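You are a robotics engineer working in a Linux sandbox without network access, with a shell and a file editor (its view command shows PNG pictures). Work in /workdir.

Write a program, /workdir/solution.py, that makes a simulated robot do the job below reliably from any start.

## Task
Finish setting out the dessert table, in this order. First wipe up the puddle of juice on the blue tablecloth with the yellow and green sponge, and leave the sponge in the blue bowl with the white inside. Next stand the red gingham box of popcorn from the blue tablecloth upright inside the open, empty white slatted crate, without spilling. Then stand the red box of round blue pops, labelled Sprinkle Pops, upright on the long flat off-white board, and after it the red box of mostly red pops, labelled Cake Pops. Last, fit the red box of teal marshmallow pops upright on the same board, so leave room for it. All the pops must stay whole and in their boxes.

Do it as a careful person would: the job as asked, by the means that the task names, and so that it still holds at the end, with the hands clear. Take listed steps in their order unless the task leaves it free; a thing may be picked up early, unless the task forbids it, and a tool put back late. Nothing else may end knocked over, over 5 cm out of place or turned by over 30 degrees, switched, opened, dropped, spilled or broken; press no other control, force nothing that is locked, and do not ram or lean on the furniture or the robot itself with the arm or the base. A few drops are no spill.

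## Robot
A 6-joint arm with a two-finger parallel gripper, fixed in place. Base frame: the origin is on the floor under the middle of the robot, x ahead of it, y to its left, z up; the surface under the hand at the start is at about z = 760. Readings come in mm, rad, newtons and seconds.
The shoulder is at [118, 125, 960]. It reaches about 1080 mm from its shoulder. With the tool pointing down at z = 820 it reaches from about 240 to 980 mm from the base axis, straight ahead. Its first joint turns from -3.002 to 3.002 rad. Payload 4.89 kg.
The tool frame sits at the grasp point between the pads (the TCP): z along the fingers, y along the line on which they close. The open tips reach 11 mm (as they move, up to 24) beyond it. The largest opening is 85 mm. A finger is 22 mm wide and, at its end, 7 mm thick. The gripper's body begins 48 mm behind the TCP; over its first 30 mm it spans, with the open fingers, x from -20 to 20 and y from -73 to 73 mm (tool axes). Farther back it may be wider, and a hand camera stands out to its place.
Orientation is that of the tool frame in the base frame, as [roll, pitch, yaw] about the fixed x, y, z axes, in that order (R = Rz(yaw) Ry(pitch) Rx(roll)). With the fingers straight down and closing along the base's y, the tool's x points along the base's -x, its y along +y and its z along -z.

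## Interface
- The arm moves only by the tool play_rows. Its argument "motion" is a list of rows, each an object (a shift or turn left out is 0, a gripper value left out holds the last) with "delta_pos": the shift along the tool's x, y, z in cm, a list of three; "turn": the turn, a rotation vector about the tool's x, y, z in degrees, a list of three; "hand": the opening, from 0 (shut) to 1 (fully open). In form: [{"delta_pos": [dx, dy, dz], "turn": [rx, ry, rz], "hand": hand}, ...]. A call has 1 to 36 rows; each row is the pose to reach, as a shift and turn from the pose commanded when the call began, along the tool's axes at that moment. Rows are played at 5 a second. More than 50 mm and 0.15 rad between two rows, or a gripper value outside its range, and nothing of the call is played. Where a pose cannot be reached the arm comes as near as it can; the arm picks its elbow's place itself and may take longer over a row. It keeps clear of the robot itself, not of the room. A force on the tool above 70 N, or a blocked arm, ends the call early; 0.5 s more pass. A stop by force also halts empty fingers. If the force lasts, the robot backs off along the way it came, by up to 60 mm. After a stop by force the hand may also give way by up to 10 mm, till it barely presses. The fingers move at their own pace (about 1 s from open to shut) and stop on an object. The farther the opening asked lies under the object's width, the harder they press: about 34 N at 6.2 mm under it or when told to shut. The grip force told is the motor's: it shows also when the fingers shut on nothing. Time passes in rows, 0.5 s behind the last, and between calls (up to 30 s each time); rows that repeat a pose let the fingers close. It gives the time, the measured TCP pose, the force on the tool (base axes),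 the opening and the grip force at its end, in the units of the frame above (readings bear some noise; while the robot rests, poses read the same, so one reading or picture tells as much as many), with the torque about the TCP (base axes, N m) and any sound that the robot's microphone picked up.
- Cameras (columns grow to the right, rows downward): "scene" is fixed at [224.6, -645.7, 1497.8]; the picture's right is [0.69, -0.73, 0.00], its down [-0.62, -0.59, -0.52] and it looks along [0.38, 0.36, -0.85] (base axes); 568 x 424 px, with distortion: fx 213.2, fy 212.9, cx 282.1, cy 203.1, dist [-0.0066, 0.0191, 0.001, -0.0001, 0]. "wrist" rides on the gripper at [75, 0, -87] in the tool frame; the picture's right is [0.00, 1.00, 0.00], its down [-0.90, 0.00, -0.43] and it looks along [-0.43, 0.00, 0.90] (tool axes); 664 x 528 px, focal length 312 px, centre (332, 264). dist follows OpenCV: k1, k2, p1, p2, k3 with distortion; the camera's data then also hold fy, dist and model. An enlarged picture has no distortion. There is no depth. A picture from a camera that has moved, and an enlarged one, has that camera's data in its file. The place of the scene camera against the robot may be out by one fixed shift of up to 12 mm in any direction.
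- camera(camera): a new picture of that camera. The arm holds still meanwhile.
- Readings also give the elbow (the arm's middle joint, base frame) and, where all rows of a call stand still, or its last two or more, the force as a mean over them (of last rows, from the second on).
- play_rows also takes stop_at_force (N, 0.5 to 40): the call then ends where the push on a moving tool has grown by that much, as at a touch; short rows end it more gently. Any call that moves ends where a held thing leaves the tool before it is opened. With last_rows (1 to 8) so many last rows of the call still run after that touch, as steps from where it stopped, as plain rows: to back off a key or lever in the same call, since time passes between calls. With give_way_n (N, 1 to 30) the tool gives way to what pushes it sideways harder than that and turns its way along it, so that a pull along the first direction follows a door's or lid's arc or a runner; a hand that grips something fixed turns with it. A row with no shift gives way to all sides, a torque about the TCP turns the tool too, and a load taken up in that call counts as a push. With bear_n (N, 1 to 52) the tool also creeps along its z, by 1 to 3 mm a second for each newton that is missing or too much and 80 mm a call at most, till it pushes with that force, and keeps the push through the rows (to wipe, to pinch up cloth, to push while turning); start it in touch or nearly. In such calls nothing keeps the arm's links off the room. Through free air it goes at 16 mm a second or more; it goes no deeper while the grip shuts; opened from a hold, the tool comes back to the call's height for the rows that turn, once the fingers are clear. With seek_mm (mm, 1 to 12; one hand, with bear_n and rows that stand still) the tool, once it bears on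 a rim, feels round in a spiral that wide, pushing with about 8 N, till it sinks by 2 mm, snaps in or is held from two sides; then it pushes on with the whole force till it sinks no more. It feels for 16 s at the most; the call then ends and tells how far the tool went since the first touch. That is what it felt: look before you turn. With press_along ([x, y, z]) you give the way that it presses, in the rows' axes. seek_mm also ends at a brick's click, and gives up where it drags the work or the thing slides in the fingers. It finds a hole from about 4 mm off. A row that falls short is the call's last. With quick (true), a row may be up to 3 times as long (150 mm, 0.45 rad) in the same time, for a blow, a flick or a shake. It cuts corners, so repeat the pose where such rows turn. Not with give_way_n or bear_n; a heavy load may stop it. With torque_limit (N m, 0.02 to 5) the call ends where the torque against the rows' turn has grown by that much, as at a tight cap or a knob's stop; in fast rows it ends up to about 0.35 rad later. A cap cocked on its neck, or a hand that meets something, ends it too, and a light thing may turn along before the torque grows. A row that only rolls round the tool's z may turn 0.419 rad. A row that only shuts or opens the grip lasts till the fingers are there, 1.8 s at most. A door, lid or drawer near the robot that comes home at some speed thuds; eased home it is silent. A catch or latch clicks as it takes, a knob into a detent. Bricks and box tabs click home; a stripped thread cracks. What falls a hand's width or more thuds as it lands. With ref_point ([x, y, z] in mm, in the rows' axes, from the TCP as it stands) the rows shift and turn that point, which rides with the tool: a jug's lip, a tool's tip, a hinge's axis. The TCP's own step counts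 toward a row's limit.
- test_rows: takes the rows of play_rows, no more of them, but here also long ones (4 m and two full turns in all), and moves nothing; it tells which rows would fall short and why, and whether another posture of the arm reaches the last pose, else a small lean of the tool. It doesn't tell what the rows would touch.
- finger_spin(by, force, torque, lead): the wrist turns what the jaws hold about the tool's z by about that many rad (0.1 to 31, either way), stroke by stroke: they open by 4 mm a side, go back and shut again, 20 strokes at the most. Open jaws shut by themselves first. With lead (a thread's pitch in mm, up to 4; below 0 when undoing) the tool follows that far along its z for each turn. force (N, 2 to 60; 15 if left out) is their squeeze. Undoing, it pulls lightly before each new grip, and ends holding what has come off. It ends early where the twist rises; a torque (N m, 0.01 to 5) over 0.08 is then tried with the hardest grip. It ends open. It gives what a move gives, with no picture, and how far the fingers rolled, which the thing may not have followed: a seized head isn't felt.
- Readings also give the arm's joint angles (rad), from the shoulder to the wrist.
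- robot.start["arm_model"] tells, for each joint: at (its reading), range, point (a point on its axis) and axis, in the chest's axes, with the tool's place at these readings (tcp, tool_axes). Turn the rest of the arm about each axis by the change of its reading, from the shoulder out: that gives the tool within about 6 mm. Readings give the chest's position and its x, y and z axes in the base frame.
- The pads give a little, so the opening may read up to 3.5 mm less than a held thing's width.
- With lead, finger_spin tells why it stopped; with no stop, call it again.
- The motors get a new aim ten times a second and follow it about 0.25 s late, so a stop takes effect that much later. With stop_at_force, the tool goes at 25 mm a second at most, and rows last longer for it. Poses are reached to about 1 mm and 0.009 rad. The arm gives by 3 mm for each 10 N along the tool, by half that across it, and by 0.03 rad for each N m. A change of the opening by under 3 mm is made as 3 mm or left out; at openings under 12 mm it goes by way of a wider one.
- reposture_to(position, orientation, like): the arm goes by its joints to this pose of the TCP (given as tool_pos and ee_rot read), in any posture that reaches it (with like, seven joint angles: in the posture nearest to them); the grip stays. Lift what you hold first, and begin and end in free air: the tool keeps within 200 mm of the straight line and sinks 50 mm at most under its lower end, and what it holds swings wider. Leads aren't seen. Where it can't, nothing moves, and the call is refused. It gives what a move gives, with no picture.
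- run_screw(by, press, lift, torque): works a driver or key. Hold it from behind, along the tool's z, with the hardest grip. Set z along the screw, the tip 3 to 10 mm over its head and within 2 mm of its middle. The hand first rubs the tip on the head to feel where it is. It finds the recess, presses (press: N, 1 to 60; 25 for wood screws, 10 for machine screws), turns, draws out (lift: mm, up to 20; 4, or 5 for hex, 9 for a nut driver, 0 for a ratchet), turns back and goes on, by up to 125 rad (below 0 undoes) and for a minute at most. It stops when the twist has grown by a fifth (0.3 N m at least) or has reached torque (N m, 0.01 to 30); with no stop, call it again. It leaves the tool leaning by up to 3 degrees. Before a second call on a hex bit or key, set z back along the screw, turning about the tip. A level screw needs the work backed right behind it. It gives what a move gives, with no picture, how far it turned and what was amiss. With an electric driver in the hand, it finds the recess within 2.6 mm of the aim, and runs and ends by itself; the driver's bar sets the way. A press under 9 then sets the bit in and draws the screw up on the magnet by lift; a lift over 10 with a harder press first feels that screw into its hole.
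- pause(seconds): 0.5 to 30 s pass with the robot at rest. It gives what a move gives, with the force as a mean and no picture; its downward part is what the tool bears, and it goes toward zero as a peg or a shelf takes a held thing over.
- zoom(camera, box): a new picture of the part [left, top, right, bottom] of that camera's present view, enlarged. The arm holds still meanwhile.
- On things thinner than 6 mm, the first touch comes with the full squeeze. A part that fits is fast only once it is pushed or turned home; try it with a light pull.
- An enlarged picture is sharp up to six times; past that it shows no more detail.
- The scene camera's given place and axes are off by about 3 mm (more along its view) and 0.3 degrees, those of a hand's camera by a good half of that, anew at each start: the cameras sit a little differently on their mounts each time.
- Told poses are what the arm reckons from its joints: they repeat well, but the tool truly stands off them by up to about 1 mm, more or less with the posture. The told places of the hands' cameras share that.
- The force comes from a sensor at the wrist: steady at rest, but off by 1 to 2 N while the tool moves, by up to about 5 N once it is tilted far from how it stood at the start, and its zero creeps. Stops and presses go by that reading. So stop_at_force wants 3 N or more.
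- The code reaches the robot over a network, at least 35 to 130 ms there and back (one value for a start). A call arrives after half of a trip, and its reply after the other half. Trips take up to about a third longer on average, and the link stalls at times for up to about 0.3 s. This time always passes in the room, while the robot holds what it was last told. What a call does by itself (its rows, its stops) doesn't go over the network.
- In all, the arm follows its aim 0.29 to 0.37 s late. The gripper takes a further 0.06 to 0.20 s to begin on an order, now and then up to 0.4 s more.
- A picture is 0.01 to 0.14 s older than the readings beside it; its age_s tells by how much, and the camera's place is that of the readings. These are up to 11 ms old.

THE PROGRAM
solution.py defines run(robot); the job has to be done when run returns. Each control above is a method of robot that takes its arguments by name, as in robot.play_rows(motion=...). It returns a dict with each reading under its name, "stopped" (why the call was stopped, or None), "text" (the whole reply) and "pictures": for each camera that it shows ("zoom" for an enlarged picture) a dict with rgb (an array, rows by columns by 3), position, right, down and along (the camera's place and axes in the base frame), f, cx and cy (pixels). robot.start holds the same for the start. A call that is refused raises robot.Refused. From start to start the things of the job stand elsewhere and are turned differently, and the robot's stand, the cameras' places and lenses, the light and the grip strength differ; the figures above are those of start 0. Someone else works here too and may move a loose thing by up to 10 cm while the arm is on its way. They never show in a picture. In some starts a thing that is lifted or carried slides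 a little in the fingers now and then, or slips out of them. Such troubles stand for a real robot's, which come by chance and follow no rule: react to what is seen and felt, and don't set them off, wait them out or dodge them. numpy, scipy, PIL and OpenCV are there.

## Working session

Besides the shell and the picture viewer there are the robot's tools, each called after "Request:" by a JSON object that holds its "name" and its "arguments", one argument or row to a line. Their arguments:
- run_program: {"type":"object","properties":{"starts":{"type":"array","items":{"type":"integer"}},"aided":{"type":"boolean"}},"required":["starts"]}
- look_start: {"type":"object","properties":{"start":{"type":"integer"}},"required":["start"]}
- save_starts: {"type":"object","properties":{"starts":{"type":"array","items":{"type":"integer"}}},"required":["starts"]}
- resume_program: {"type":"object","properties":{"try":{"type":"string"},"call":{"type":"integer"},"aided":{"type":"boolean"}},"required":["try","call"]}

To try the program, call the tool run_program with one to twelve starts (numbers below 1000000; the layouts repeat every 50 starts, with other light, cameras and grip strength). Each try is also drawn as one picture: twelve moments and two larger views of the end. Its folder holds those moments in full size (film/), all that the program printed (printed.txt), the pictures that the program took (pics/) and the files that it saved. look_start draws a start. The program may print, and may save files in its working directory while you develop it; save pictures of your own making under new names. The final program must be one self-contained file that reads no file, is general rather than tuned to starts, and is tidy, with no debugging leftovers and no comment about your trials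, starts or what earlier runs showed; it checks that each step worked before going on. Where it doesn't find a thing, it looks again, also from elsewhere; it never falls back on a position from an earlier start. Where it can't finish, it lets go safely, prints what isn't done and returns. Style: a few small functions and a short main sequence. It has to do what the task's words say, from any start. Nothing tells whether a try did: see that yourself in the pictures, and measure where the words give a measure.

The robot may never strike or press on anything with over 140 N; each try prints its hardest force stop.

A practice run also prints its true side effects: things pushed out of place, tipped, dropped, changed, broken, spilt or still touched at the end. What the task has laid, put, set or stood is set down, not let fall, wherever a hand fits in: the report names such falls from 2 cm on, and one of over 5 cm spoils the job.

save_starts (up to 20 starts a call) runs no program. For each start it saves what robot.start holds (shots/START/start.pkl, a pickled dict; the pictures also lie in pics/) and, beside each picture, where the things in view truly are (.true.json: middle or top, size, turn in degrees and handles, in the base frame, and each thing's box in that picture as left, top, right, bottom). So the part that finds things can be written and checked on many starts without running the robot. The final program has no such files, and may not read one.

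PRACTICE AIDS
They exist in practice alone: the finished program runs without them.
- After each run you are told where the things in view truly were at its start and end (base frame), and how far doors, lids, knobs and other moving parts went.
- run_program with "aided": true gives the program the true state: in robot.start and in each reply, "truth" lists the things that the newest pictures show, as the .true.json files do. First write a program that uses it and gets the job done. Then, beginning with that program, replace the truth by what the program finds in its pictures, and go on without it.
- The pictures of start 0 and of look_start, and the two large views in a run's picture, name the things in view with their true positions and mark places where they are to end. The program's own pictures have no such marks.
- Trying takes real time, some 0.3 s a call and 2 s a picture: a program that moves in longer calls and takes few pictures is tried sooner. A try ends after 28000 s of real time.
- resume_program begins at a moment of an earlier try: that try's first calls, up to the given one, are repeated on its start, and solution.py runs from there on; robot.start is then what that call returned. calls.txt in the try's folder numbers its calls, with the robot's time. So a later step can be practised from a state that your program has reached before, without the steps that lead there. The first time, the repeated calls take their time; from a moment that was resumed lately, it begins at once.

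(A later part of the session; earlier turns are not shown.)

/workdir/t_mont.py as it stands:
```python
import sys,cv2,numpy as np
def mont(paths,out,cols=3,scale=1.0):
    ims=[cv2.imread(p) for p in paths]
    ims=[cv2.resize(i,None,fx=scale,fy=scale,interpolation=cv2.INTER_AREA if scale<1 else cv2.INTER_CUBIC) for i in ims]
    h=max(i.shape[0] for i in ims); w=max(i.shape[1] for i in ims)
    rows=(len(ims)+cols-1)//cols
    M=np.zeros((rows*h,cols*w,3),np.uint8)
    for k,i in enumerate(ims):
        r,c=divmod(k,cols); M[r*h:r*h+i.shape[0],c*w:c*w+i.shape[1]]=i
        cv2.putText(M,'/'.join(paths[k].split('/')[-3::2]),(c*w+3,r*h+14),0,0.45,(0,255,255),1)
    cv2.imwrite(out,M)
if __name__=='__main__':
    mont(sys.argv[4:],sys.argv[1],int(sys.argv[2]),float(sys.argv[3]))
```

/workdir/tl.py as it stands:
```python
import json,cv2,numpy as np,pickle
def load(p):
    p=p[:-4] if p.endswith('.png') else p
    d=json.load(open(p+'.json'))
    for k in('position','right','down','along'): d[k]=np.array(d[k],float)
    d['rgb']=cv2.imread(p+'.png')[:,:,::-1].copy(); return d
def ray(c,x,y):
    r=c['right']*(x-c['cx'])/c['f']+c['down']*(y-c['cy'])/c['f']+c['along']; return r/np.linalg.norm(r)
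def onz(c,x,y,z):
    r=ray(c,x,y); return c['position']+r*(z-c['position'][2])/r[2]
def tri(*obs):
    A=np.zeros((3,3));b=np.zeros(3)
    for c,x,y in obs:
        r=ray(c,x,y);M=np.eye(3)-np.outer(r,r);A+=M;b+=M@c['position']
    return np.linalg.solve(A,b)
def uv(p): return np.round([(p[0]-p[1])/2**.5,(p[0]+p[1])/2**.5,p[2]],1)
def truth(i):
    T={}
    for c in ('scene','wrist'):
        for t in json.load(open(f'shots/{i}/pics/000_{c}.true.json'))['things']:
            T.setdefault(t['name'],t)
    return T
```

```bash
cd /workdir; cat > base.py <<'E'
import numpy as np, cv2, pickle
from scipy.spatial.transform import Rotation
TABLE=760.
def frame(position, rotation):
    m=np.eye(4); m[:3,:3]=rotation; m[:3,3]=position; return m
def upright(position, yaw): return frame(position, Rotation.from_euler('z',yaw,degrees=True).as_matrix())
def tool(position, heading, lean=0.):
    return frame(position, Rotation.from_euler('yz',[-lean,heading],degrees=True).as_matrix()@np.diag([-1.,1,-1]))
def shifted(p,d):
    q=p.copy(); q[:3,3]+=d; return q
def blend(a,b,t):
    w=Rotation.from_matrix(a[:3,:3].T@b[:3,:3]).as_rotvec()
    return frame(a[:3,3]+(b[:3,3]-a[:3,3])*t, a[:3,:3]@Rotation.from_rotvec(w*t).as_matrix())
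def span(a,b):
    return np.linalg.norm(a[:3,3]-b[:3,3]), Rotation.from_matrix(a[:3,:3].T@b[:3,:3]).magnitude()
def polar(r,az,z): return np.array([60+r*np.cos(np.radians(az)),r*np.sin(np.radians(az)),z])
class Arm:
    def __init__(s,robot,log=False):
        s.robot=robot; s.reading=robot.start; s.aim=s.pose; s.log=log; s.truth={}
        s.note(robot.start)
    def note(s,r):
        t=r.get('truth',[])
        if isinstance(t,dict): t=t.get('things',[])
        for x in t: s.truth[x['name']]=x
    @property
    def pose(s): return frame(s.reading['tool_pos'],Rotation.from_euler('xyz',s.reading['ee_rot']).as_matrix())
    def play(s,poses,hand=None,**kw):
        inv=np.linalg.inv(s.aim); rows=[]
        for p in poses:
            d=inv@p; row=dict(delta_pos=(d[:3,3]/10).tolist(),turn=Rotation.from_matrix(d[:3,:3]).as_rotvec(degrees=True).tolist())
            if hand is not None: row['hand']=float(np.clip(hand/85,0,1))
            rows.append(row)
        r=s.reading=s.robot.play_rows(motion=rows,**kw)
        e=np.linalg.inv(poses[-1])@s.pose
        if s.log: print('t%.1f'%r['time'],'to',np.round(poses[-1][:3,3]),'err',np.round(s.pose[:3,3]-poses[-1][:3,3],1),np.round(Rotation.from_matrix(e[:3,:3]).as_rotvec(),3),'F',r['ft_force'],'T',r['torque'],'w',r['gripper_width'],r['gripper_force'],'q',r['joint angles'],r['stopped'],{k:v for k,v in r.items() if 'sound' in k or 'hear' in k})
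        s.aim=s.pose if r['stopped'] or 'bear_n' in kw else poses[-1]
        return r
    def move(s,*way,speed=180,**kw):
        way=[s.aim]+list(way)
        cost=np.array([max(d/speed,a/(speed/400),1e-4) for d,a in (span(a,b) for a,b in zip(way,way[1:]))])
        ends=np.r_[0,np.cumsum(cost)]; calls=int(np.ceil(ends[-1]/6))
        for c in range(calls):
            n=int(np.ceil(ends[-1]/calls*5))+2
            v=np.minimum(np.minimum(np.arange(1,n+1),np.arange(n,0,-1)),3.); t=(c+np.cumsum(v)/v.sum())*ends[-1]/calls
            k=np.clip(np.searchsorted(ends,t)-1,0,len(cost)-1)
            r=s.play([blend(way[i],way[i+1],min(1,(x-ends[i])/cost[i])) for i,x in zip(k,t)],**kw)
            if r['stopped']: return False
        return True
    def look(s,cam='wrist'):
        r=s.robot.camera(camera=cam); s.note(r); return r['pictures'][cam]
    def zoom(s,cam,box):
        return s.robot.zoom(camera=cam,box=[int(b) for b in box])['pictures']['zoom']
def project(c,P):
    d=np.asarray(P,float)-c['position']; z=d@c['along']
    return np.stack([c['cx']+c['f']*(d@c['right'])/z, c['cy']+c['f']*(d@c['down'])/z],-1)
E
cat base.py > solution.py; cat >> solution.py <<'E'
def run(robot):
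    a=Arm(robot,True)
    print(type(robot.start['truth']))
    a.look('scene'); b=a.truth['long white board']; phi=b['yaw']+90
    pics=[]
    p=a.pose[:3,3]; az0=np.degrees(np.arctan2(p[1],p[0]-60))
    order=[-45,-15,15,45] if az0<phi else [45,15,-15,-45]
    for d in order:
        a.move(tool(polar(450,phi+d,1220),phi+d,-5)); pics.append(a.look())
    for d in ([40,12,-14,-40] if az0<phi else [-40,-14,12,40]):
        a.move(tool(polar(780,phi+d,1200),phi+d,12)); pics.append(a.look())
E
```

```text
(no output)
```

Request:
{"name": "run_program", "arguments": {
  "starts": [68,106,128,159],
  "aided": true
}}

```text
start 68: the program ran to its end; ended at 23 s after 17 calls; force stops 0; side effects: sponge was laid on the spill, not wiped over it; picture: runs/007_start68/film.png
truly, at the start (base frame, mm): sponge middle [453.0, 60.0, 776.0]; spare bowl top [422.0, 647.0, 768.0], turned -88.0 degrees; gingham popcorn box middle [342.0, -260.0, 842.0], turned 74.0 degrees; sprinkle pop box middle [720.0, 200.0, 816.0], turned -90.0 degrees; long white board middle [959.0, 277.0, 764.0], turned -90.0 degrees; cake pop box middle [670.0, 380.0, 816.0], turned -90.0 degrees; marshmallow pop box middle [570.0, 50.0, 816.0], turned -90.0 degrees; marshmallow pop middle [585.0, 13.0, 865.0], turned -91.0 degrees; marshmallow pop middle [556.0, 1.0, 864.0], turned -89.0 degrees; marshmallow pop middle [586.0, 35.0, 868.0], turned -90.0 degrees; marshmallow pop middle [556.0, 25.0, 859.0], turned -89.0 degrees; marshmallow pop middle [556.0, 47.0, 865.0], turned -90.0 degrees; marshmallow pop middle [586.0, 58.0, 866.0], turned -90.0 degrees; marshmallow pop middle [556.0, 70.0, 864.0], turned -90.0 degrees; marshmallow pop middle [585.0, 81.0, 862.0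], turned -89.0 degrees; marshmallow pop middle [556.0, 94.0, 859.0], turned -91.0 degrees
truly, at the end (base frame, mm): sponge middle [453.0, 60.0, 776.0]; spare bowl top [422.0, 647.0, 768.0], turned -88.0 degrees; gingham popcorn box middle [342.0, -260.0, 842.0], turned 74.0 degrees; sprinkle pop box middle [720.0, 200.0, 816.0], turned -90.0 degrees; long white board middle [959.0, 277.0, 764.0], turned -90.0 degrees; cake pop box middle [670.0, 380.0, 816.0], turned -90.0 degrees; marshmallow pop box middle [570.0, 50.0, 816.0], turned -90.0 degrees; right small pinwheel vanes middle [945.0, -681.0, 1161.0], turned to 0.0 degrees (shut 0.0, open 360.0); shredded paper tuft middle [952.0, -633.0, 983.0], turned -118.0 degrees; shredded paper tuft middle [909.0, -714.0, 983.0], turned -118.0 degrees; small blue pinwheel middle [970.0, -694.0, 1032.0], turned -118.0 degrees; striped tent card middle [769.0, -524.0, 801.0], turned -112.0 degrees; right medium pinwheel vanes middle [1057.0, -379.0, 1193.0], turned to 0.0 degrees (shut 0.0, open 360.0); shredded paper tuft middle [1006.0, -424.0, 1006.0], turned -112.0 degrees; wrapped lifebuoy biscuit middle [694.0, -287.0, 831.0], turned -119.0 degrees; wrapped lifebuoy biscuit middle [695.0, -286.0, 813.0], turned -122.0 degrees
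truly, parts that move: right medium pinwheel vanes turns from 0 (shut) to 360 (open) degrees: 0 at the start, 0 to 0 on the way, 0 at the end; right small pinwheel vanes turns from 0 (shut) to 360 (open) degrees: 0 at the start, 0 to 0 on the way, 0 at the end
<class 'list'>
t3.1 to [ 378. -318. 1220.] err [ 0.2  0.1 -0.7] [-0.002 -0.001  0.   ] F [0.2, 0.8, -0.4] T [-0.13, 0.05, 0.01] w 85.3 0.1 q [-1.073, -0.073, 0.0, 1.426, 1.271, 1.593, -0.288] None {}
t5.6 to [ 495. -116. 1220.] err [ 0.  -0.1  0. ] [-0.002  0.002  0.002] F [-0.1, 0.1, 0.3] T [-0.02, -0.02, -0.01] w 85.3 0.0 q [-0.552, -0.07, 0.0, 1.421, 1.265, 1.593, -0.286] None {}
t8.1 to [ 495.  116. 1220.] err [0.1 0.6 0.1] [0.004 0.002 0.   ] F [0.2, -0.1, 0.1] T [-0.01, 0.0, 0.02] w 85.3 0.0 q [-0.024, -0.072, 0.0, 1.421, 1.267, 1.599, -0.284] None {}
t10.7 to [ 378.  318. 1220.] err [-0.3 -0.1  0.6] [0.003 0.001 0.002] F [0.2, 0.3, 0.2] T [-0.05, 0.03, 0.01] w 85.3 0.0 q [0.499, -0.073, 0.0, 1.422, 1.265, 1.599, -0.284] None {}
t13.8 to [ 658.  501. 1200.] err [-0.1 -0.3  0.3] [ 0.001  0.003 -0.001] F [0.1, 0.7, -0.2] T [-0.1, 0.0, -0.01] w 85.3 0.0 q [0.513, 0.609, 0.0, 0.681, 1.494, 1.534, -0.183] None {}
t17.1 to [ 823.  162. 1200.] err [-0.2  0.   0.3] [-0.006 -0.002 -0.002] F [0.0, 1.2, 0.0] T [-0.16, 0.04, -0.05] w 85.3 0.1 q [0.023, 0.606, 0.0, 0.688, 1.499, 1.525, -0.185] None {}
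t20.2 to [ 817. -189. 1200.] err [-0.  -0.4 -0.3] [-0.006  0.003 -0.004] F [0.3, 1.1, 0.0] T [-0.14, 0.07, -0.02] w 85.3 0.0 q [-0.431, 0.609, 0.0, 0.682, 1.494, 1.527, -0.185] None {}
t23.3 to [ 658. -501. 1200.] err [-0.  -0.5 -1.1] [-0.002  0.001  0.001] F [0.0, 1.3, 0.3] T [-0.16, 0.03, -0.03] w 85.3 0.1 q [-0.883, 0.607, 0.0, 0.688, 1.499, 1.531, -0.18] None {}

start 106: the program ran to its end; ended at 26 s after 17 calls; force stops 0; side effects: sponge was laid on the spill, not wiped over it; picture: runs/007_start106/film.png
truly, at the start (base frame, mm): sponge middle [407.0, -337.0, 776.0]; spare bowl top [686.0, -7.0, 768.0], turned -135.0 degrees; gingham popcorn box middle [286.0, -472.0, 842.0], turned -139.0 degrees; sprinkle pop box middle [615.0, -474.0, 816.0], turned -135.0 degrees; long white board middle [839.0, -588.0, 764.0], turned -135.0 degrees; cake pop box middle [707.0, -311.0, 816.0], turned -135.0 degrees; marshmallow pop box middle [403.0, -474.0, 816.0], turned -135.0 degrees; marshmallow pop middle [358.0, -498.0, 864.0], turned -134.0 degrees; marshmallow pop middle [391.0, -465.0, 865.0], turned -135.0 degrees; marshmallow pop middle [376.0, -481.0, 859.0], turned -134.0 degrees; marshmallow pop middle [407.0, -449.0, 864.0], turned -135.0 degrees; marshmallow pop middle [404.0, -495.0, 868.0], turned -135.0 degrees; marshmallow pop middle [388.0, -511.0, 865.0], turned -136.0 degrees; marshmallow pop middle [420.0, -479.0, 866.0], turned -135.0 degrees; marshmallow pop middle [425.0, -433.0, 859.0], turned -136.0 degrees; marshmallow pop middle [436.0, -462.0, 862.0], turned -134.0 degrees
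truly, at the end (base frame, mm): sponge middle [407.0, -337.0, 776.0]; spare bowl top [686.0, -7.0, 768.0], turned -135.0 degrees; gingham popcorn box middle [286.0, -472.0, 842.0], turned -139.0 degrees; sprinkle pop box middle [615.0, -474.0, 816.0], turned -135.0 degrees; long white board middle [839.0, -588.0, 764.0], turned -135.0 degrees; cake pop box middle [707.0, -311.0, 816.0], turned -135.0 degrees; marshmallow pop box middle [403.0, -474.0, 816.0], turned -135.0 degrees; wrapped lifebuoy biscuit middle [253.0, -800.0, 831.0], turned -164.0 degrees; wrapped lifebuoy biscuit middle [254.0, -800.0, 813.0], turned -167.0 degrees; wrapped whale biscuit middle [367.0, -770.0, 831.0], turned -164.0 degrees; marshmallow pop middle [358.0, -498.0, 864.0], turned -134.0 degrees; marshmallow pop middle [388.0, -511.0, 865.0], turned -136.0 degrees; wrapped sailboat biscuit middle [254.0, -801.0, 795.0], turned -168.0 degrees; wrapped whale biscuit middle [367.0, -770.0, 813.0], turned -164.0 degrees; striped menu card middle [335.0, -694.0, 799.0], turned -166.0 degrees; marshmallow pop middle [404.0, -495.0, 868.0], turned -135.0 degrees
<class 'list'>
t4.3 to [  60. -450. 1220.] err [ 27.9   2.  -13. ] [ 0.008 -0.012 -0.203] F [0.5, -0.4, 0.1] T [0.05, 0.07, 0.0] w 85.3 0.0 q [-1.799, -0.089, 0.0, 1.475, 1.316, 1.593, -0.431] None {}
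t7.1 to [ 285. -390. 1220.] err [ 11.1  45.8 -12.1] [ 0.018 -0.009 -0.197] F [-0.3, -0.8, 0.2] T [0.09, -0.05, 0.0] w 85.3 0.1 q [-1.276, -0.164, 0.0, 1.538, 1.304, 1.604, -0.424] None {}
t9.8 to [ 450. -225. 1220.] err [-25.1  75.2 -11.9] [ 0.022 -0.011 -0.2  ] F [-0.1, -0.2, 0.1] T [0.03, -0.01, -0.01] w 85.3 0.0 q [-0.714, -0.22, 0.0, 1.581, 1.292, 1.604, -0.391] None {}
t12.6 to [ 510.    0. 1220.] err [-72.   82.8 -13.5] [ 0.03  -0.009 -0.202] F [0.2, -0.2, 0.4] T [0.04, 0.01, 0.01] w 85.3 0.0 q [-0.113, -0.236, 0.0, 1.597, 1.29, 1.609, -0.314] None {}
t16.0 to [ 837.  -68. 1200.] err [-64.6 149.8 -10.3] [-0.034 -0.006 -0.196] F [0.6, 0.5, -0.1] T [-0.1, 0.07, -0.03] w 85.3 0.0 q [-0.086, 0.401, 0.0, 1.031, 1.646, 1.538, -0.194] None {}
t19.5 to [ 714. -425. 1200.] err [  9.5 132.5  -7.8] [-0.044 -0.015 -0.196] F [0.2, 0.7, 0.3] T [-0.09, 0.04, -0.05] w 85.3 0.1 q [-0.62, 0.417, 0.0, 1.005, 1.641, 1.517, -0.239] None {}
t22.9 to [ 462. -669. 1200.] err [63.4 86.7 -7.9] [-0.049 -0.013 -0.197] F [0.7, 0.8, 0.2] T [-0.09, 0.12, -0.04] w 85.3 0.1 q [-1.098, 0.476, 0.0, 0.918, 1.609, 1.506, -0.262] None {}
t26.3 to [ 128. -777. 1200.] err [ 92.1  22.  -10.1] [-0.05  -0.012 -0.196] F [0.8, 0.9, -0.2] T [-0.08, 0.12, -0.03] w 85.3 0.2 q [-1.557, 0.56, 0.0, 0.791, 1.564, 1.504, -0.269] None {}

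start 128: the program ran to its end; ended at 23 s after 17 calls; force stops 0; side effects: sponge was laid on the spill, not wiped over it; picture: runs/007_start128/film.png
truly, at the start (base frame, mm): sponge middle [479.0, -295.0, 776.0]; spare bowl top [615.0, 34.0, 768.0], turned -135.0 degrees; gingham popcorn box middle [98.0, -414.0, 842.0], turned 117.0 degrees; sprinkle pop box middle [615.0, -403.0, 816.0], turned -135.0 degrees; long white board middle [839.0, -517.0, 764.0], turned -135.0 degrees; cake pop box middle [707.0, -240.0, 816.0], turned -135.0 degrees; marshmallow pop box middle [403.0, -403.0, 816.0], turned -135.0 degrees; marshmallow pop middle [407.0, -378.0, 864.0], turned -135.0 degrees; marshmallow pop middle [425.0, -362.0, 859.0], turned -136.0 degrees; marshmallow pop middle [391.0, -395.0, 865.0], turned -135.0 degrees; marshmallow pop middle [436.0, -392.0, 862.0], turned -134.0 degrees; marshmallow pop middle [420.0, -408.0, 866.0], turned -135.0 degrees; marshmallow pop middle [404.0, -425.0, 868.0], turned -135.0 degrees; marshmallow pop middle [376.0, -411.0, 859.0], turned -134.0 degrees; marshmallow pop middle [359.0, -428.0, 864.0], turned -134.0 degrees; marshmallow pop middle [388.0, -440.0, 865.0], turned -136.0 degrees
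truly, at the end (base frame, mm): sponge middle [479.0, -295.0, 776.0]; spare bowl top [615.0, 34.0, 768.0], turned -135.0 degrees; sprinkle pop box middle [615.0, -403.0, 816.0], turned -135.0 degrees; long white board middle [839.0, -517.0, 764.0], turned -135.0 degrees; cake pop box middle [707.0, -240.0, 816.0], turned -135.0 degrees; marshmallow pop box middle [403.0, -403.0, 816.0], turned -135.0 degrees; red cake pop middle [730.0, -197.0, 861.0], turned -136.0 degrees; red cake pop middle [747.0, -224.0, 862.0], turned -134.0 degrees; red cake pop middle [722.0, -249.0, 864.0], turned -135.0 degrees; wrapped whale biscuit middle [1004.0, -12.0, 831.0], turned -98.0 degrees; red cake pop middle [700.0, -227.0, 855.0], turned -135.0 degrees; striped menu card middle [919.0, -62.0, 802.0], turned -100.0 degrees; wrapped sailboat biscuit middle [983.0, -129.0, 831.0], turned -99.0 degrees; wrapped lifebuoy biscuit middle [1001.0, -11.0, 813.0], turned -100.0 degrees; wrapped lifebuoy biscuit middle [984.0, -130.0, 813.0], turned -98.0 degrees; blue sprinkle cake pop middle [697.0, -274.0, 863.0], turned -136.0 degrees
truly, parts that move: right medium pinwheel vanes turns from 0 (shut) to 360 (open) degrees: 0 at the start, 0 to 0 on the way, 0 at the end; right small pinwheel vanes turns from 0 (shut) to 360 (open) degrees: 0 at the start, 0 to 0 on the way, 0 at the end
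<class 'list'>
t3.1 to [ 510.    0. 1220.] err [ 0.4  0.6 -0.4] [ 0.001 -0.002  0.002] F [-0.9, -0.4, 0.0] T [0.05, -0.16, -0.02] w 85.0 0.0 q [-0.286, -0.072, 0.0, 1.424, 1.271, 1.597, -0.284] None {}
t5.7 to [ 450. -225. 1220.] err [-0.6 -0.1  0.5] [-0.001 -0.002 -0.003] F [-0.2, 0.2, -1.0] T [-0.02, -0.03, 0.03] w 85.0 0.0 q [-0.813, -0.075, 0.0, 1.424, 1.267, 1.593, -0.293] None {}
t8.2 to [ 285. -390. 1220.] err [-0.   0.3  0.1] [-0.002 -0.001  0.002] F [0.2, 0.4, -0.1] T [-0.04, 0.03, 0.02] w 85.0 0.1 q [-1.337, -0.073, 0.0, 1.424, 1.267, 1.593, -0.288] None {}
t10.6 to [  60. -450. 1220.] err [34.5  9.9 -0.1] [ 0.008 -0.    -0.076] F [-0.2, 0.7, -0.2] T [-0.07, -0.02, 0.02] w 85.0 0.1 q [-1.785, -0.093, 0.0, 1.442, 1.265, 1.597, -0.291] None {}
t13.7 to [ 128. -777. 1200.] err [61.  16.5 -0.3] [-0.013  0.002 -0.078] F [0.1, 0.6, 0.1] T [-0.09, 0.02, -0.02] w 85.0 0.1 q [-1.588, 0.578, 0.0, 0.737, 1.518, 1.536, -0.182] None {}
t16.9 to [ 462. -669. 1200.] err [50.9 42.5  0.3] [-0.012 -0.001 -0.074] F [0.2, 0.3, 0.6] T [-0.03, 0.04, 0.0] w 85.0 0.0 q [-1.129, 0.579, 0.0, 0.731, 1.517, 1.538, -0.173] None {}
t20.0 to [ 714. -425. 1200.] err [30.5 61.9  0.1] [-0.017 -0.004 -0.076] F [0.2, 0.0, 0.3] T [-0.01, 0.03, -0.02] w 85.0 0.0 q [-0.672, 0.586, 0.0, 0.723, 1.517, 1.534, -0.169] None {}
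t23.3 to [ 837.  -68. 1200.] err [ 1.6 70.5  0.2] [-0.013  0.003 -0.077] F [0.1, 0.1, 0.5] T [-0.05, 0.02, 0.01] w 85.0 0.0 q [-0.18, 0.604, 0.0, 0.689, 1.497, 1.539, -0.168] None {}

start 159: the program ran to its end; ended at 23 s after 17 calls; force stops 0; side effects: sponge was laid on the spill, not wiped over it; picture: runs/007_start159/film.png
truly, at the start (base frame, mm): sponge middle [274.0, -392.0, 776.0]; spare bowl top [658.0, 91.0, 768.0], turned -142.0 degrees; gingham popcorn box middle [180.0, -455.0, 842.0], turned -46.0 degrees; right popcorn crate top [577.0, -832.0, 766.0], turned -157.0 degrees; sprinkle pop box middle [615.0, -403.0, 816.0], turned -135.0 degrees; long white board middle [839.0, -517.0, 764.0], turned -135.0 degrees; cake pop box middle [707.0, -240.0, 816.0], turned -135.0 degrees; marshmallow pop box middle [403.0, -403.0, 816.0], turned -135.0 degrees; blue sprinkle cake pop middle [697.0, -274.0, 863.0], turned -136.0 degrees; red cake pop middle [700.0, -227.0, 855.0], turned -135.0 degrees; red cake pop middle [722.0, -249.0, 864.0], turned -135.0 degrees; blue sprinkle cake pop middle [663.0, -388.0, 875.0], turned -134.0 degrees; red cake pop middle [730.0, -197.0, 861.0], turned -136.0 degrees; chocolate cake pop middle [609.0, -389.0, 860.0], turned -135.0 degrees; blue sprinkle cake pop middle [642.0, -409.0, 874.0], turned -135.0 degrees; red cake pop middle [747.0, -224.0, 862.0], turned -134.0 degrees
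truly, at the end (base frame, mm): sponge middle [274.0, -392.0, 776.0]; spare bowl top [658.0, 91.0, 768.0], turned -142.0 degrees; gingham popcorn box middle [180.0, -455.0, 842.0], turned -46.0 degrees; right popcorn crate top [577.0, -832.0, 766.0], turned -157.0 degrees; sprinkle pop box middle [615.0, -403.0, 816.0], turned -135.0 degrees; long white board middle [839.0, -517.0, 764.0], turned -135.0 degrees; cake pop box middle [707.0, -240.0, 816.0], turned -135.0 degrees; marshmallow pop box middle [403.0, -403.0, 816.0], turned -135.0 degrees; red cake pop middle [730.0, -197.0, 861.0], turned -136.0 degrees; red cake pop middle [747.0, -224.0, 862.0], turned -134.0 degrees; red cake pop middle [722.0, -249.0, 864.0], turned -135.0 degrees; wrapped whale biscuit middle [1004.0, -12.0, 831.0], turned -98.0 degrees; red cake pop middle [700.0, -227.0, 855.0], turned -135.0 degrees; striped menu card middle [919.0, -62.0, 802.0], turned -100.0 degrees; wrapped sailboat biscuit middle [983.0, -129.0, 831.0], turned -99.0 degrees; wrapped lifebuoy biscuit middle [1001.0, -11.0, 813.0], turned -100.0 degrees
truly, parts that move: right medium pinwheel vanes turns from 0 (shut) to 360 (open) degrees: 0 at the start, 0 to 0 on the way, 0 at the end; right small pinwheel vanes turns from 0 (shut) to 360 (open) degrees: 0 at the start, 0 to 0 on the way, 0 at the end
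<class 'list'>
t2.6 to [ 510.    0. 1220.] err [ 0.1 -0.4  0. ] [ 0.003 -0.005  0.004] F [-0.5, 0.3, 0.4] T [-0.04, -0.08, 0.01] w 85.3 0.1 q [-0.288, -0.075, 0.0, 1.428, 1.274, 1.597, -0.284] None {}
t5.2 to [ 450. -225. 1220.] err [-0.5 -0.   0.3] [ 0.001 -0.003 -0.   ] F [-0.2, 0.4, 0.3] T [-0.06, -0.01, 0.02] w 85.3 0.1 q [-0.813, -0.075, 0.0, 1.426, 1.269, 1.593, -0.29] None {}
t7.8 to [ 285. -390. 1220.] err [-0.9  0.3  0.1] [-0.002 -0.001  0.001] F [-0.1, 0.0, 0.1] T [0.04, 0.0, 0.01] w 85.3 0.0 q [-1.339, -0.075, 0.0, 1.426, 1.269, 1.593, -0.288] None {}
t10.2 to [  60. -450. 1220.] err [30.4  8.3 -0.1] [ 0.006 -0.001 -0.071] F [-0.4, -0.5, 0.0] T [0.09, -0.05, 0.01] w 85.3 0.0 q [-1.796, -0.091, 0.0, 1.442, 1.267, 1.595, -0.295] None {}
t13.3 to [ 128. -777. 1200.] err [53.6 13.9 -0.5] [-0.015 -0.002 -0.064] F [-0.6, 0.1, -0.1] T [-0.04, -0.08, 0.01] w 85.3 0.0 q [-1.6, 0.578, 0.0, 0.735, 1.522, 1.531, -0.178] None {}
t16.6 to [ 462. -669. 1200.] err [44.2 37.9 -0.1] [-0.013 -0.002 -0.067] F [-0.4, 0.1, -0.3] T [-0.01, -0.07, 0.01] w 85.3 0.0 q [-1.141, 0.579, 0.0, 0.733, 1.52, 1.536, -0.176] None {}
t19.8 to [ 714. -425. 1200.] err [26.9 55.2 -0.7] [-0.011 -0.002 -0.068] F [-0.2, -0.6, -0.4] T [0.08, -0.07, 0.03] w 85.3 0.2 q [-0.681, 0.586, 0.0, 0.723, 1.518, 1.538, -0.171] None {}
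t23.2 to [ 837.  -68. 1200.] err [ 2.1 62.7  0.2] [-0.014 -0.002 -0.07 ] F [-0.6, -1.0, -1.2] T [0.16, -0.13, 0.03] w 85.3 0.1 q [-0.192, 0.602, 0.0, 0.695, 1.504, 1.534, -0.173] None {}
```

```bash
cd /workdir; python3 - <<'E'
from tl import *
L=lambda i:load(f'shots/{i}/pics/000_scene')
obs=[(L(2),190,229),(L(12),139,209),(L(20),424,146),(L(14),294,137),(L(1),80,376)]
p=tri(*obs);print(p,[np.round(onz(*o,p[2])) for o in obs])
E
P=runs/007_start68/pics; python3 t_mont.py v/a.png 4 0.72 $(ls $P/*wrist.png | tail -8) $(ls runs/007_start159/pics/*wrist.png | tail -8)
```

```text
[ -75.0408945  -169.17993437  801.93645831] [array([ -82., -158.,  802.]), array([ -88., -176.,  802.]), array([ -70., -179.,  802.]), array([ -53., -169.,  802.]), array([ -78., -161.,  802.])]
```

View /workdir/v/a.png

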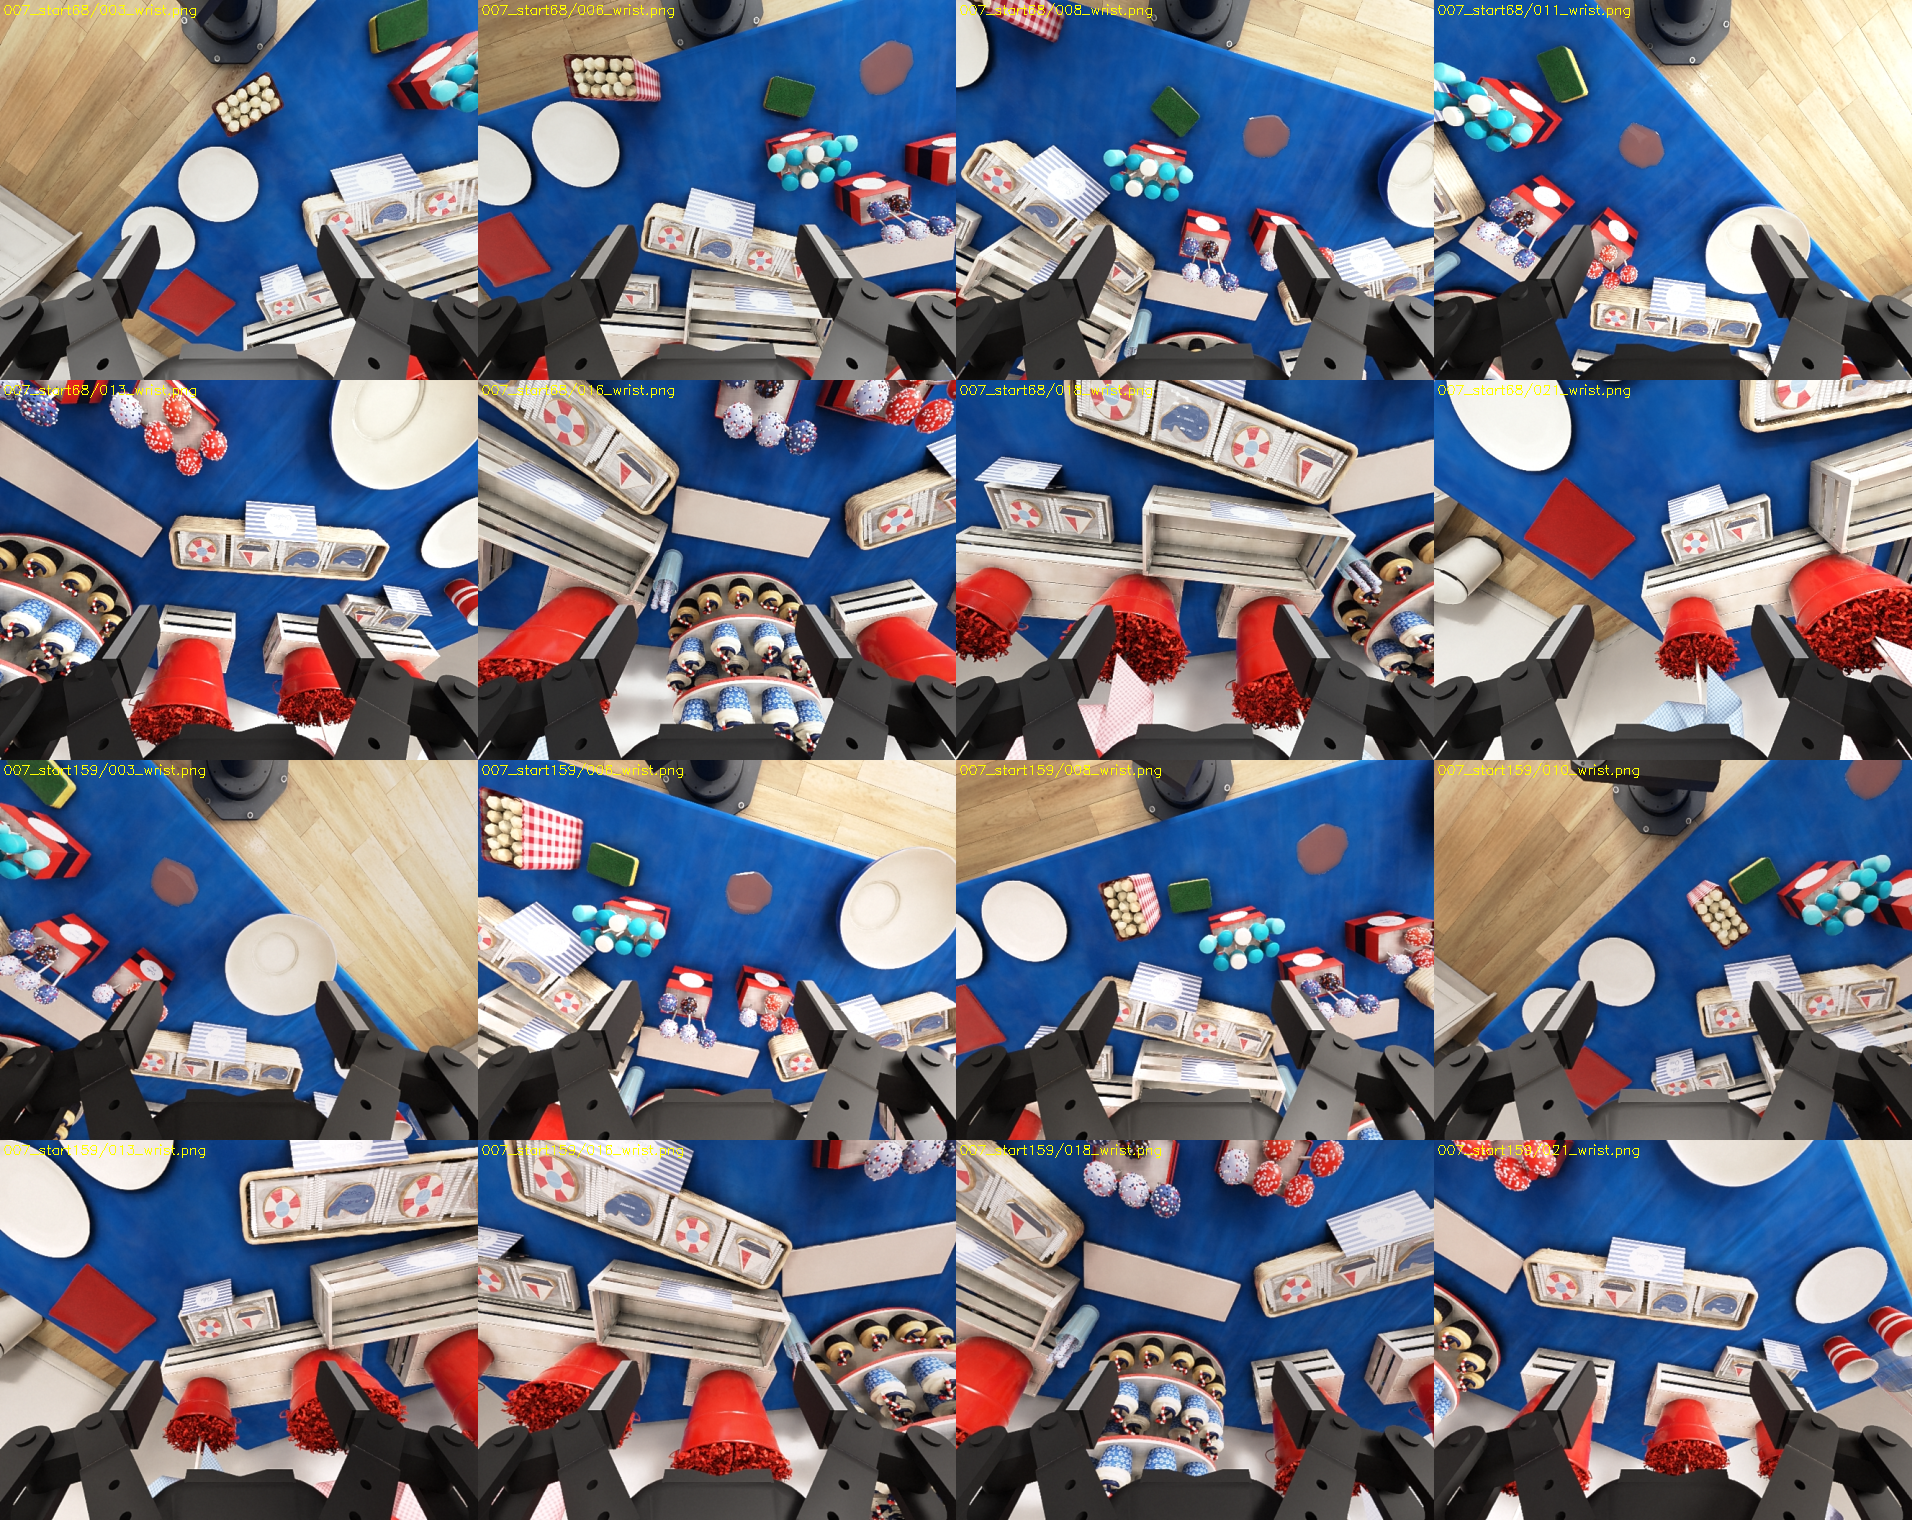

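```bash
cd /workdir; python3 - <<'E'
from tl import *
c=load('runs/005_start0/pics/008_wrist')
for n,B,pp in(('spr',(720,150),[(204,108,913),(248,110,902),(219,161,932),(258,160,933),(297,161,938)]),('cake',(669.6,330.2),[(410,58,893),(476,55,909),(365,102,912),(410,101,911),(455,101,911)])):
    print(n,[ (uv(onz(c,*p))-[B[0],B[1],760]).round().tolist() for p in pp])
E
cat base.py > solution.py; cat >> solution.py <<'E'
def run(robot):
    a=Arm(robot,False)
    c=robot.start['pictures']['scene']
    def shot(n):
        u=project(c,a.pose[:3,3]-a.pose[:3,2]*n); a.zoom('scene',[u[0]-75,u[1]-56,u[0]+75,u[1]+56])
    a.move(tool([560,-250,1100],45,0)); shot(80)
    a.move(tool([560,-250,1100],135,0)); shot(80)
    a.move(tool([560,-250,1100],45,0))
    a.move(tool([560,-250,1100],-45,0)); shot(80)
    a.play([a.aim],hand=70); shot(80); a.look()
    a.play([a.aim],hand=85)
    a.move(tool([435,-435,1200],-45,-10)); a.look()
    def test(way):
        inv=np.linalg.inv(a.aim); rows=[]
        for p in way:
            d=inv@p; rows.append(dict(delta_pos=(d[:3,3]/10).tolist(),turn=Rotation.from_matrix(d[:3,:3]).as_rotvec(degrees=True).tolist()))
        r=robot.test_rows(motion=rows); print({k:v for k,v in r.items() if k not in('truth','pictures')})
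    test([tool(polar(450,az,950),az,0) for az in range(-50,-120,-4)])
    test([tool(polar(r,-70,900),-70,40) for r in range(600,280,-20)])
    test([tool(polar(r,-45,1040),-45,40) for r in range(800,1100,20)])
    test([tool(polar(r,-45,790),-45,0) for r in range(500,180,-20)])
    test([tool(polar(600,-45,900),-45,0)])
E
```

```text
spr [[-23.0, -34.0, 153.0], [-21.0, 11.0, 142.0], [29.0, -19.0, 172.0], [28.0, 23.0, 173.0], [28.0, 66.0, 178.0]]
cake [[-20.0, 6.0, 133.0], [-20.0, 69.0, 149.0], [22.0, -42.0, 152.0], [21.0, 6.0, 151.0], [21.0, 54.0, 151.0]]
```

Request:
{"name": "run_program", "arguments": {
  "starts": [4]
}}

```text
start 4: the program ran to its end; ended at 23 s after 18 calls; force stops 0; side effects: sponge was laid on the spill, not wiped over it; picture: runs/008_start4/film.png
truly, at the start (base frame, mm): sponge middle [415.0, -238.0, 776.0]; spare bowl top [721.0, 28.0, 768.0], turned -135.0 degrees; gingham popcorn box middle [290.0, -342.0, 842.0], turned -123.0 degrees; sprinkle pop box middle [651.0, -438.0, 816.0], turned -135.0 degrees; long white board middle [874.0, -553.0, 764.0], turned -135.0 degrees; cake pop box middle [743.0, -276.0, 816.0], turned -135.0 degrees; marshmallow pop box middle [439.0, -438.0, 816.0], turned -135.0 degrees; marshmallow pop middle [443.0, -414.0, 864.0], turned -135.0 degrees; marshmallow pop middle [426.0, -430.0, 865.0], turned -135.0 degrees; marshmallow pop middle [460.0, -397.0, 859.0], turned -136.0 degrees; marshmallow pop middle [411.0, -446.0, 859.0], turned -134.0 degrees; marshmallow pop middle [439.0, -460.0, 868.0], turned -135.0 degrees; marshmallow pop middle [455.0, -444.0, 866.0], turned -135.0 degrees; marshmallow pop middle [394.0, -463.0, 864.0], turned -134.0 degrees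; marshmallow pop middle [472.0, -427.0, 862.0], turned -134.0 degrees; marshmallow pop middle [423.0, -475.0, 865.0], turned -136.0 degrees
truly, at the end (base frame, mm): sponge middle [415.0, -238.0, 776.0]; gingham popcorn box middle [290.0, -342.0, 842.0], turned -123.0 degrees; sprinkle pop box middle [651.0, -438.0, 816.0], turned -135.0 degrees; long white board middle [874.0, -553.0, 764.0], turned -135.0 degrees; cake pop box middle [743.0, -276.0, 816.0], turned -135.0 degrees; marshmallow pop box middle [439.0, -438.0, 816.0], turned -135.0 degrees; marshmallow pop middle [439.0, -460.0, 868.0], turned -135.0 degrees; marshmallow pop middle [455.0, -444.0, 866.0], turned -135.0 degrees; marshmallow pop middle [426.0, -430.0, 865.0], turned -135.0 degrees; marshmallow pop middle [443.0, -414.0, 864.0], turned -135.0 degrees; marshmallow pop middle [423.0, -475.0, 865.0], turned -136.0 degrees; marshmallow pop middle [472.0, -427.0, 862.0], turned -134.0 degrees; marshmallow pop middle [394.0, -463.0, 864.0], turned -134.0 degrees; marshmallow pop middle [411.0, -446.0, 859.0], turned -134.0 degrees; marshmallow pop middle [460.0, -397.0, 859.0], turned -136.0 degrees; blue sprinkle cake pop middle [621.0, -448.0, 864.0], turned -134.0 degrees
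{'stopped': None, 'text': "would fall short: row 13, 14, 15, 16, 17, 18 (row 13: the arm would meet the robot's body; short by 22.0 mm and 0.052 rad; no clear posture reaches the last pose from here)", 'would fall short': "row 13, 14, 15, 16, 17, 18 (row 13: the arm would meet the robot's body; short by 22.0 mm and 0.052 rad; no clear posture reaches the last pose from here)"}
{'stopped': None, 'text': "would fall short: row 11, 12, 13, 14, 15, 16 (row 11: the arm would meet the robot's body; short by 11.0 mm and 0.0 rad; no clear posture reaches the last pose from here; it does with the tool turned by [-0.07, 0.192, -0.175] rad about the base axes)", 'would fall short': "row 11, 12, 13, 14, 15, 16 (row 11: the arm would meet the robot's body; short by 11.0 mm and 0.0 rad; no clear posture reaches the last pose from here; it does with the tool turned by [-0.07, 0.192, -0.175] rad about the base axes)"}
{'stopped': None, 'text': 'would fall short: row 13, 14, 15 (row 13: joint 3 at its end (1 is at the shoulder); short by 5.0 mm and 0.0 rad; no clear posture reaches the last pose from here)', 'would fall short': 'row 13, 14, 15 (row 13: joint 3 at its end (1 is at the shoulder); short by 5.0 mm and 0.0 rad; no clear posture reaches the last pose from here)'}
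{'stopped': None, 'text': "would fall short: row 13, 14, 15, 16 (row 13: the arm would meet the robot's body; short by 8.0 mm and 0.0 rad; no clear posture reaches the last pose from here; it does with the tool turned by [-0.367, 0.367, 0.0] rad about the base axes)", 'would fall short': "row 13, 14, 15, 16 (row 13: the arm would meet the robot's body; short by 8.0 mm and 0.0 rad; no clear posture reaches the last pose from here; it does with the tool turned by [-0.367, 0.367, 0.0] rad about the base axes)"}
{'stopped': None, 'text': 'every row is in reach', 'every row is in reach': ''}
```

```bash
cd /workdir; P=$(ls -d runs/*|tail -1)/pics; python3 t_mont.py v/a.png 3 1 $(ls $P/*zoom.png) $(ls $P/*wrist.png | tail -2)
```

```text
(no output)
```

View /workdir/v/a.png

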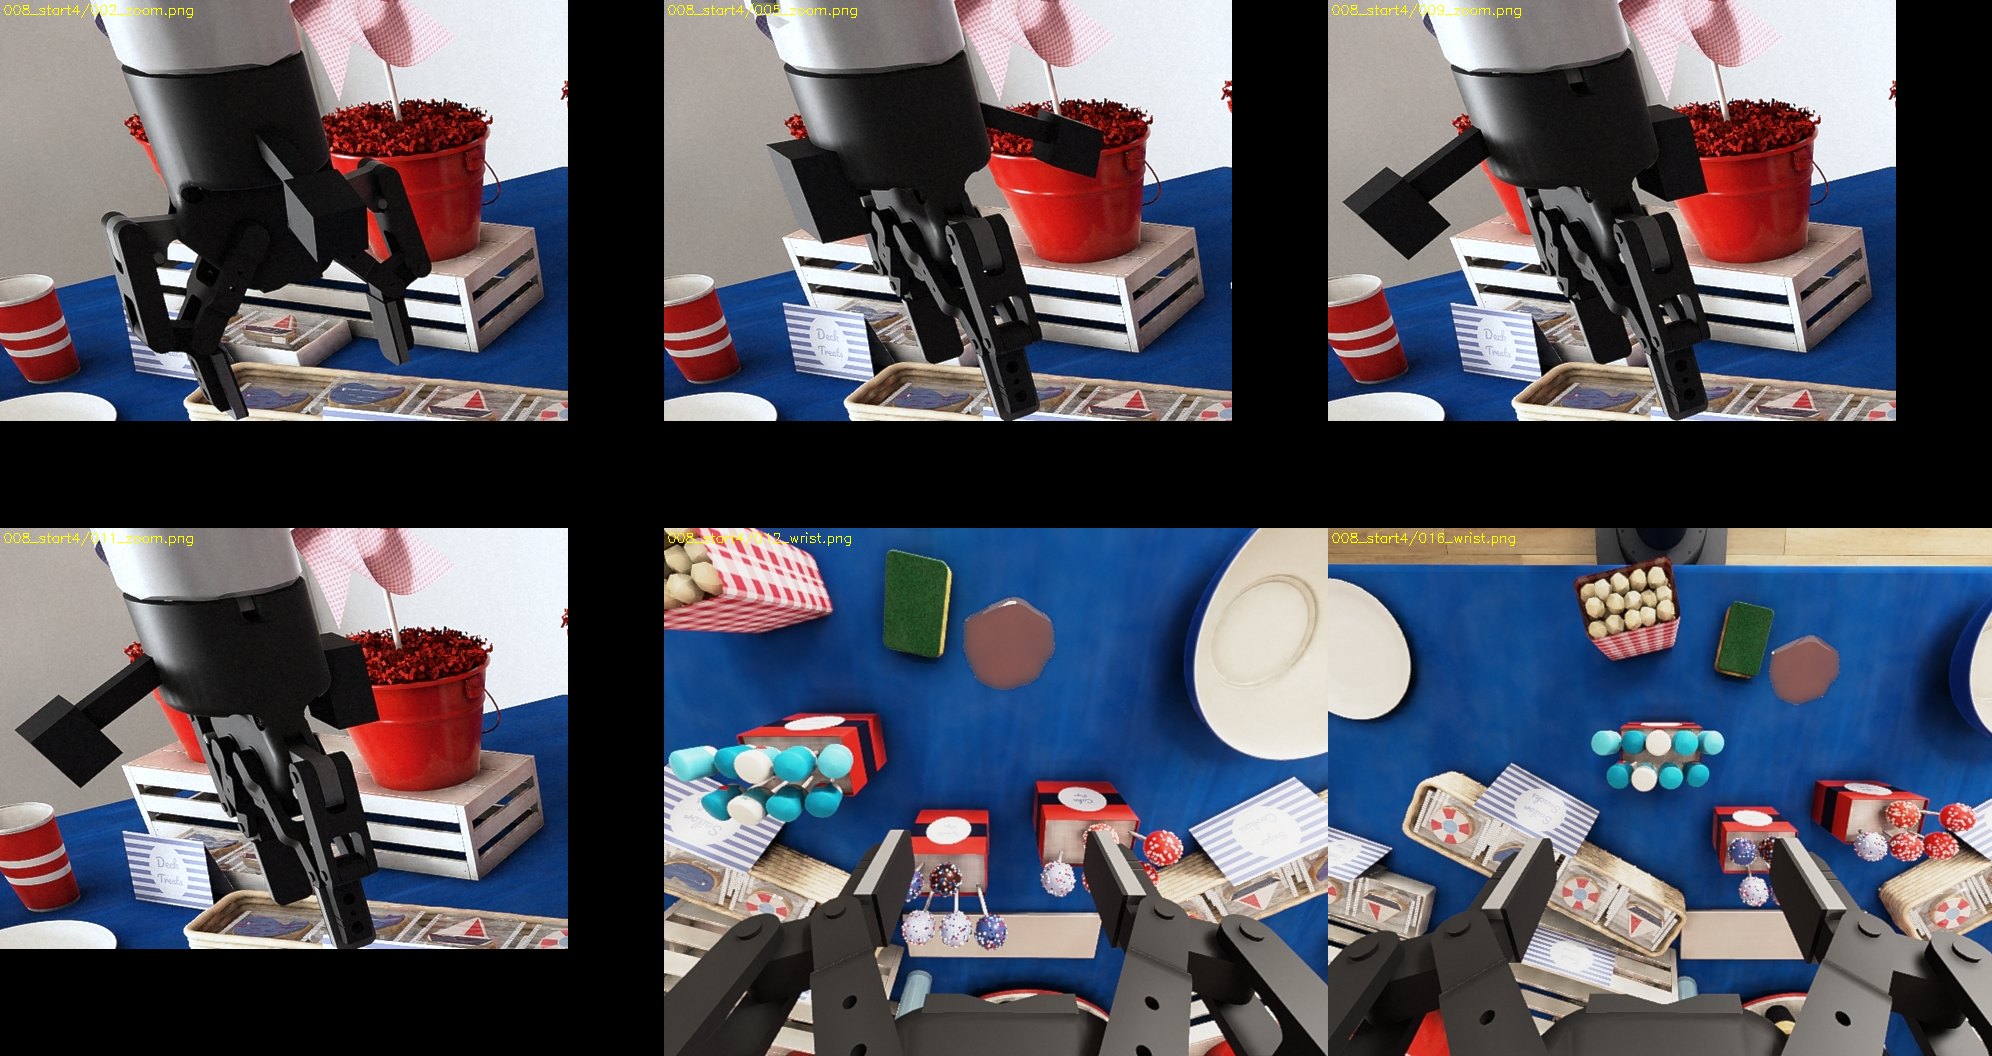

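```bash
cd /workdir; python3 - <<'E'
from tl import *
from base import *
P='runs/008_start4/pics/'
views=[]
for n,h in(('002',45),('005',135),('009',-45)):
    c=load(P+n+'_zoom');T=np.linalg.inv(tool([560,-250,1100],h,0))
    c['position']=T[:3,:3]@c['position']+T[:3,3]
    for k in('right','down','along'):c[k]=T[:3,:3]@c[k]
    views.append(c);print(n,c['position'].round())
ims=[]
for c in views:
    im=(255*(c['rgb'][:,:,::-1]/255.)**0.5).astype(np.uint8)
    im=cv2.resize(im,None,fx=1.6,fy=1.6,interpolation=cv2.INTER_CUBIC)
    def box(lo,hi,col,R=np.eye(3),o=np.zeros(3)):
        C=np.array([[x,y,z] for x in(lo[0],hi[0]) for y in(lo[1],hi[1]) for z in(lo[2],hi[2])])@R.T+o
        U=project(c,C)*1.6
        for i in range(8):
            for b in(1,2,4):
                if not i&b: cv2.line(im,tuple(U[i].astype(int)),tuple(U[i|b].astype(int)),col,1)
    box((-11,42.5,-26),(11,49.5,11),(0,255,0));box((-11,-49.5,-26),(11,-42.5,11),(0,255,0))
    box((-20,-73,-78),(20,73,-48),(0,255,255))
    box((-57,-18,-112),(-37,18,-76),(255,0,255))
    R=np.array([[0,1,0],[-.903,0,-.429],[-.429,0,.903]]).T
    box((-21,-12,-24),(21,12,0),(255,255,0),R,np.array([75,0,-87]))
    ims.append(im)
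cv2.imwrite('v/a.png',np.hstack([ims[0][:,100:750],ims[1][:,100:750],ims[2][:,:650]]))
E
```

```text
002 [ 531.  177. -240.]
005 [-177.  531. -240.]
009 [ 177. -531. -240.]
```

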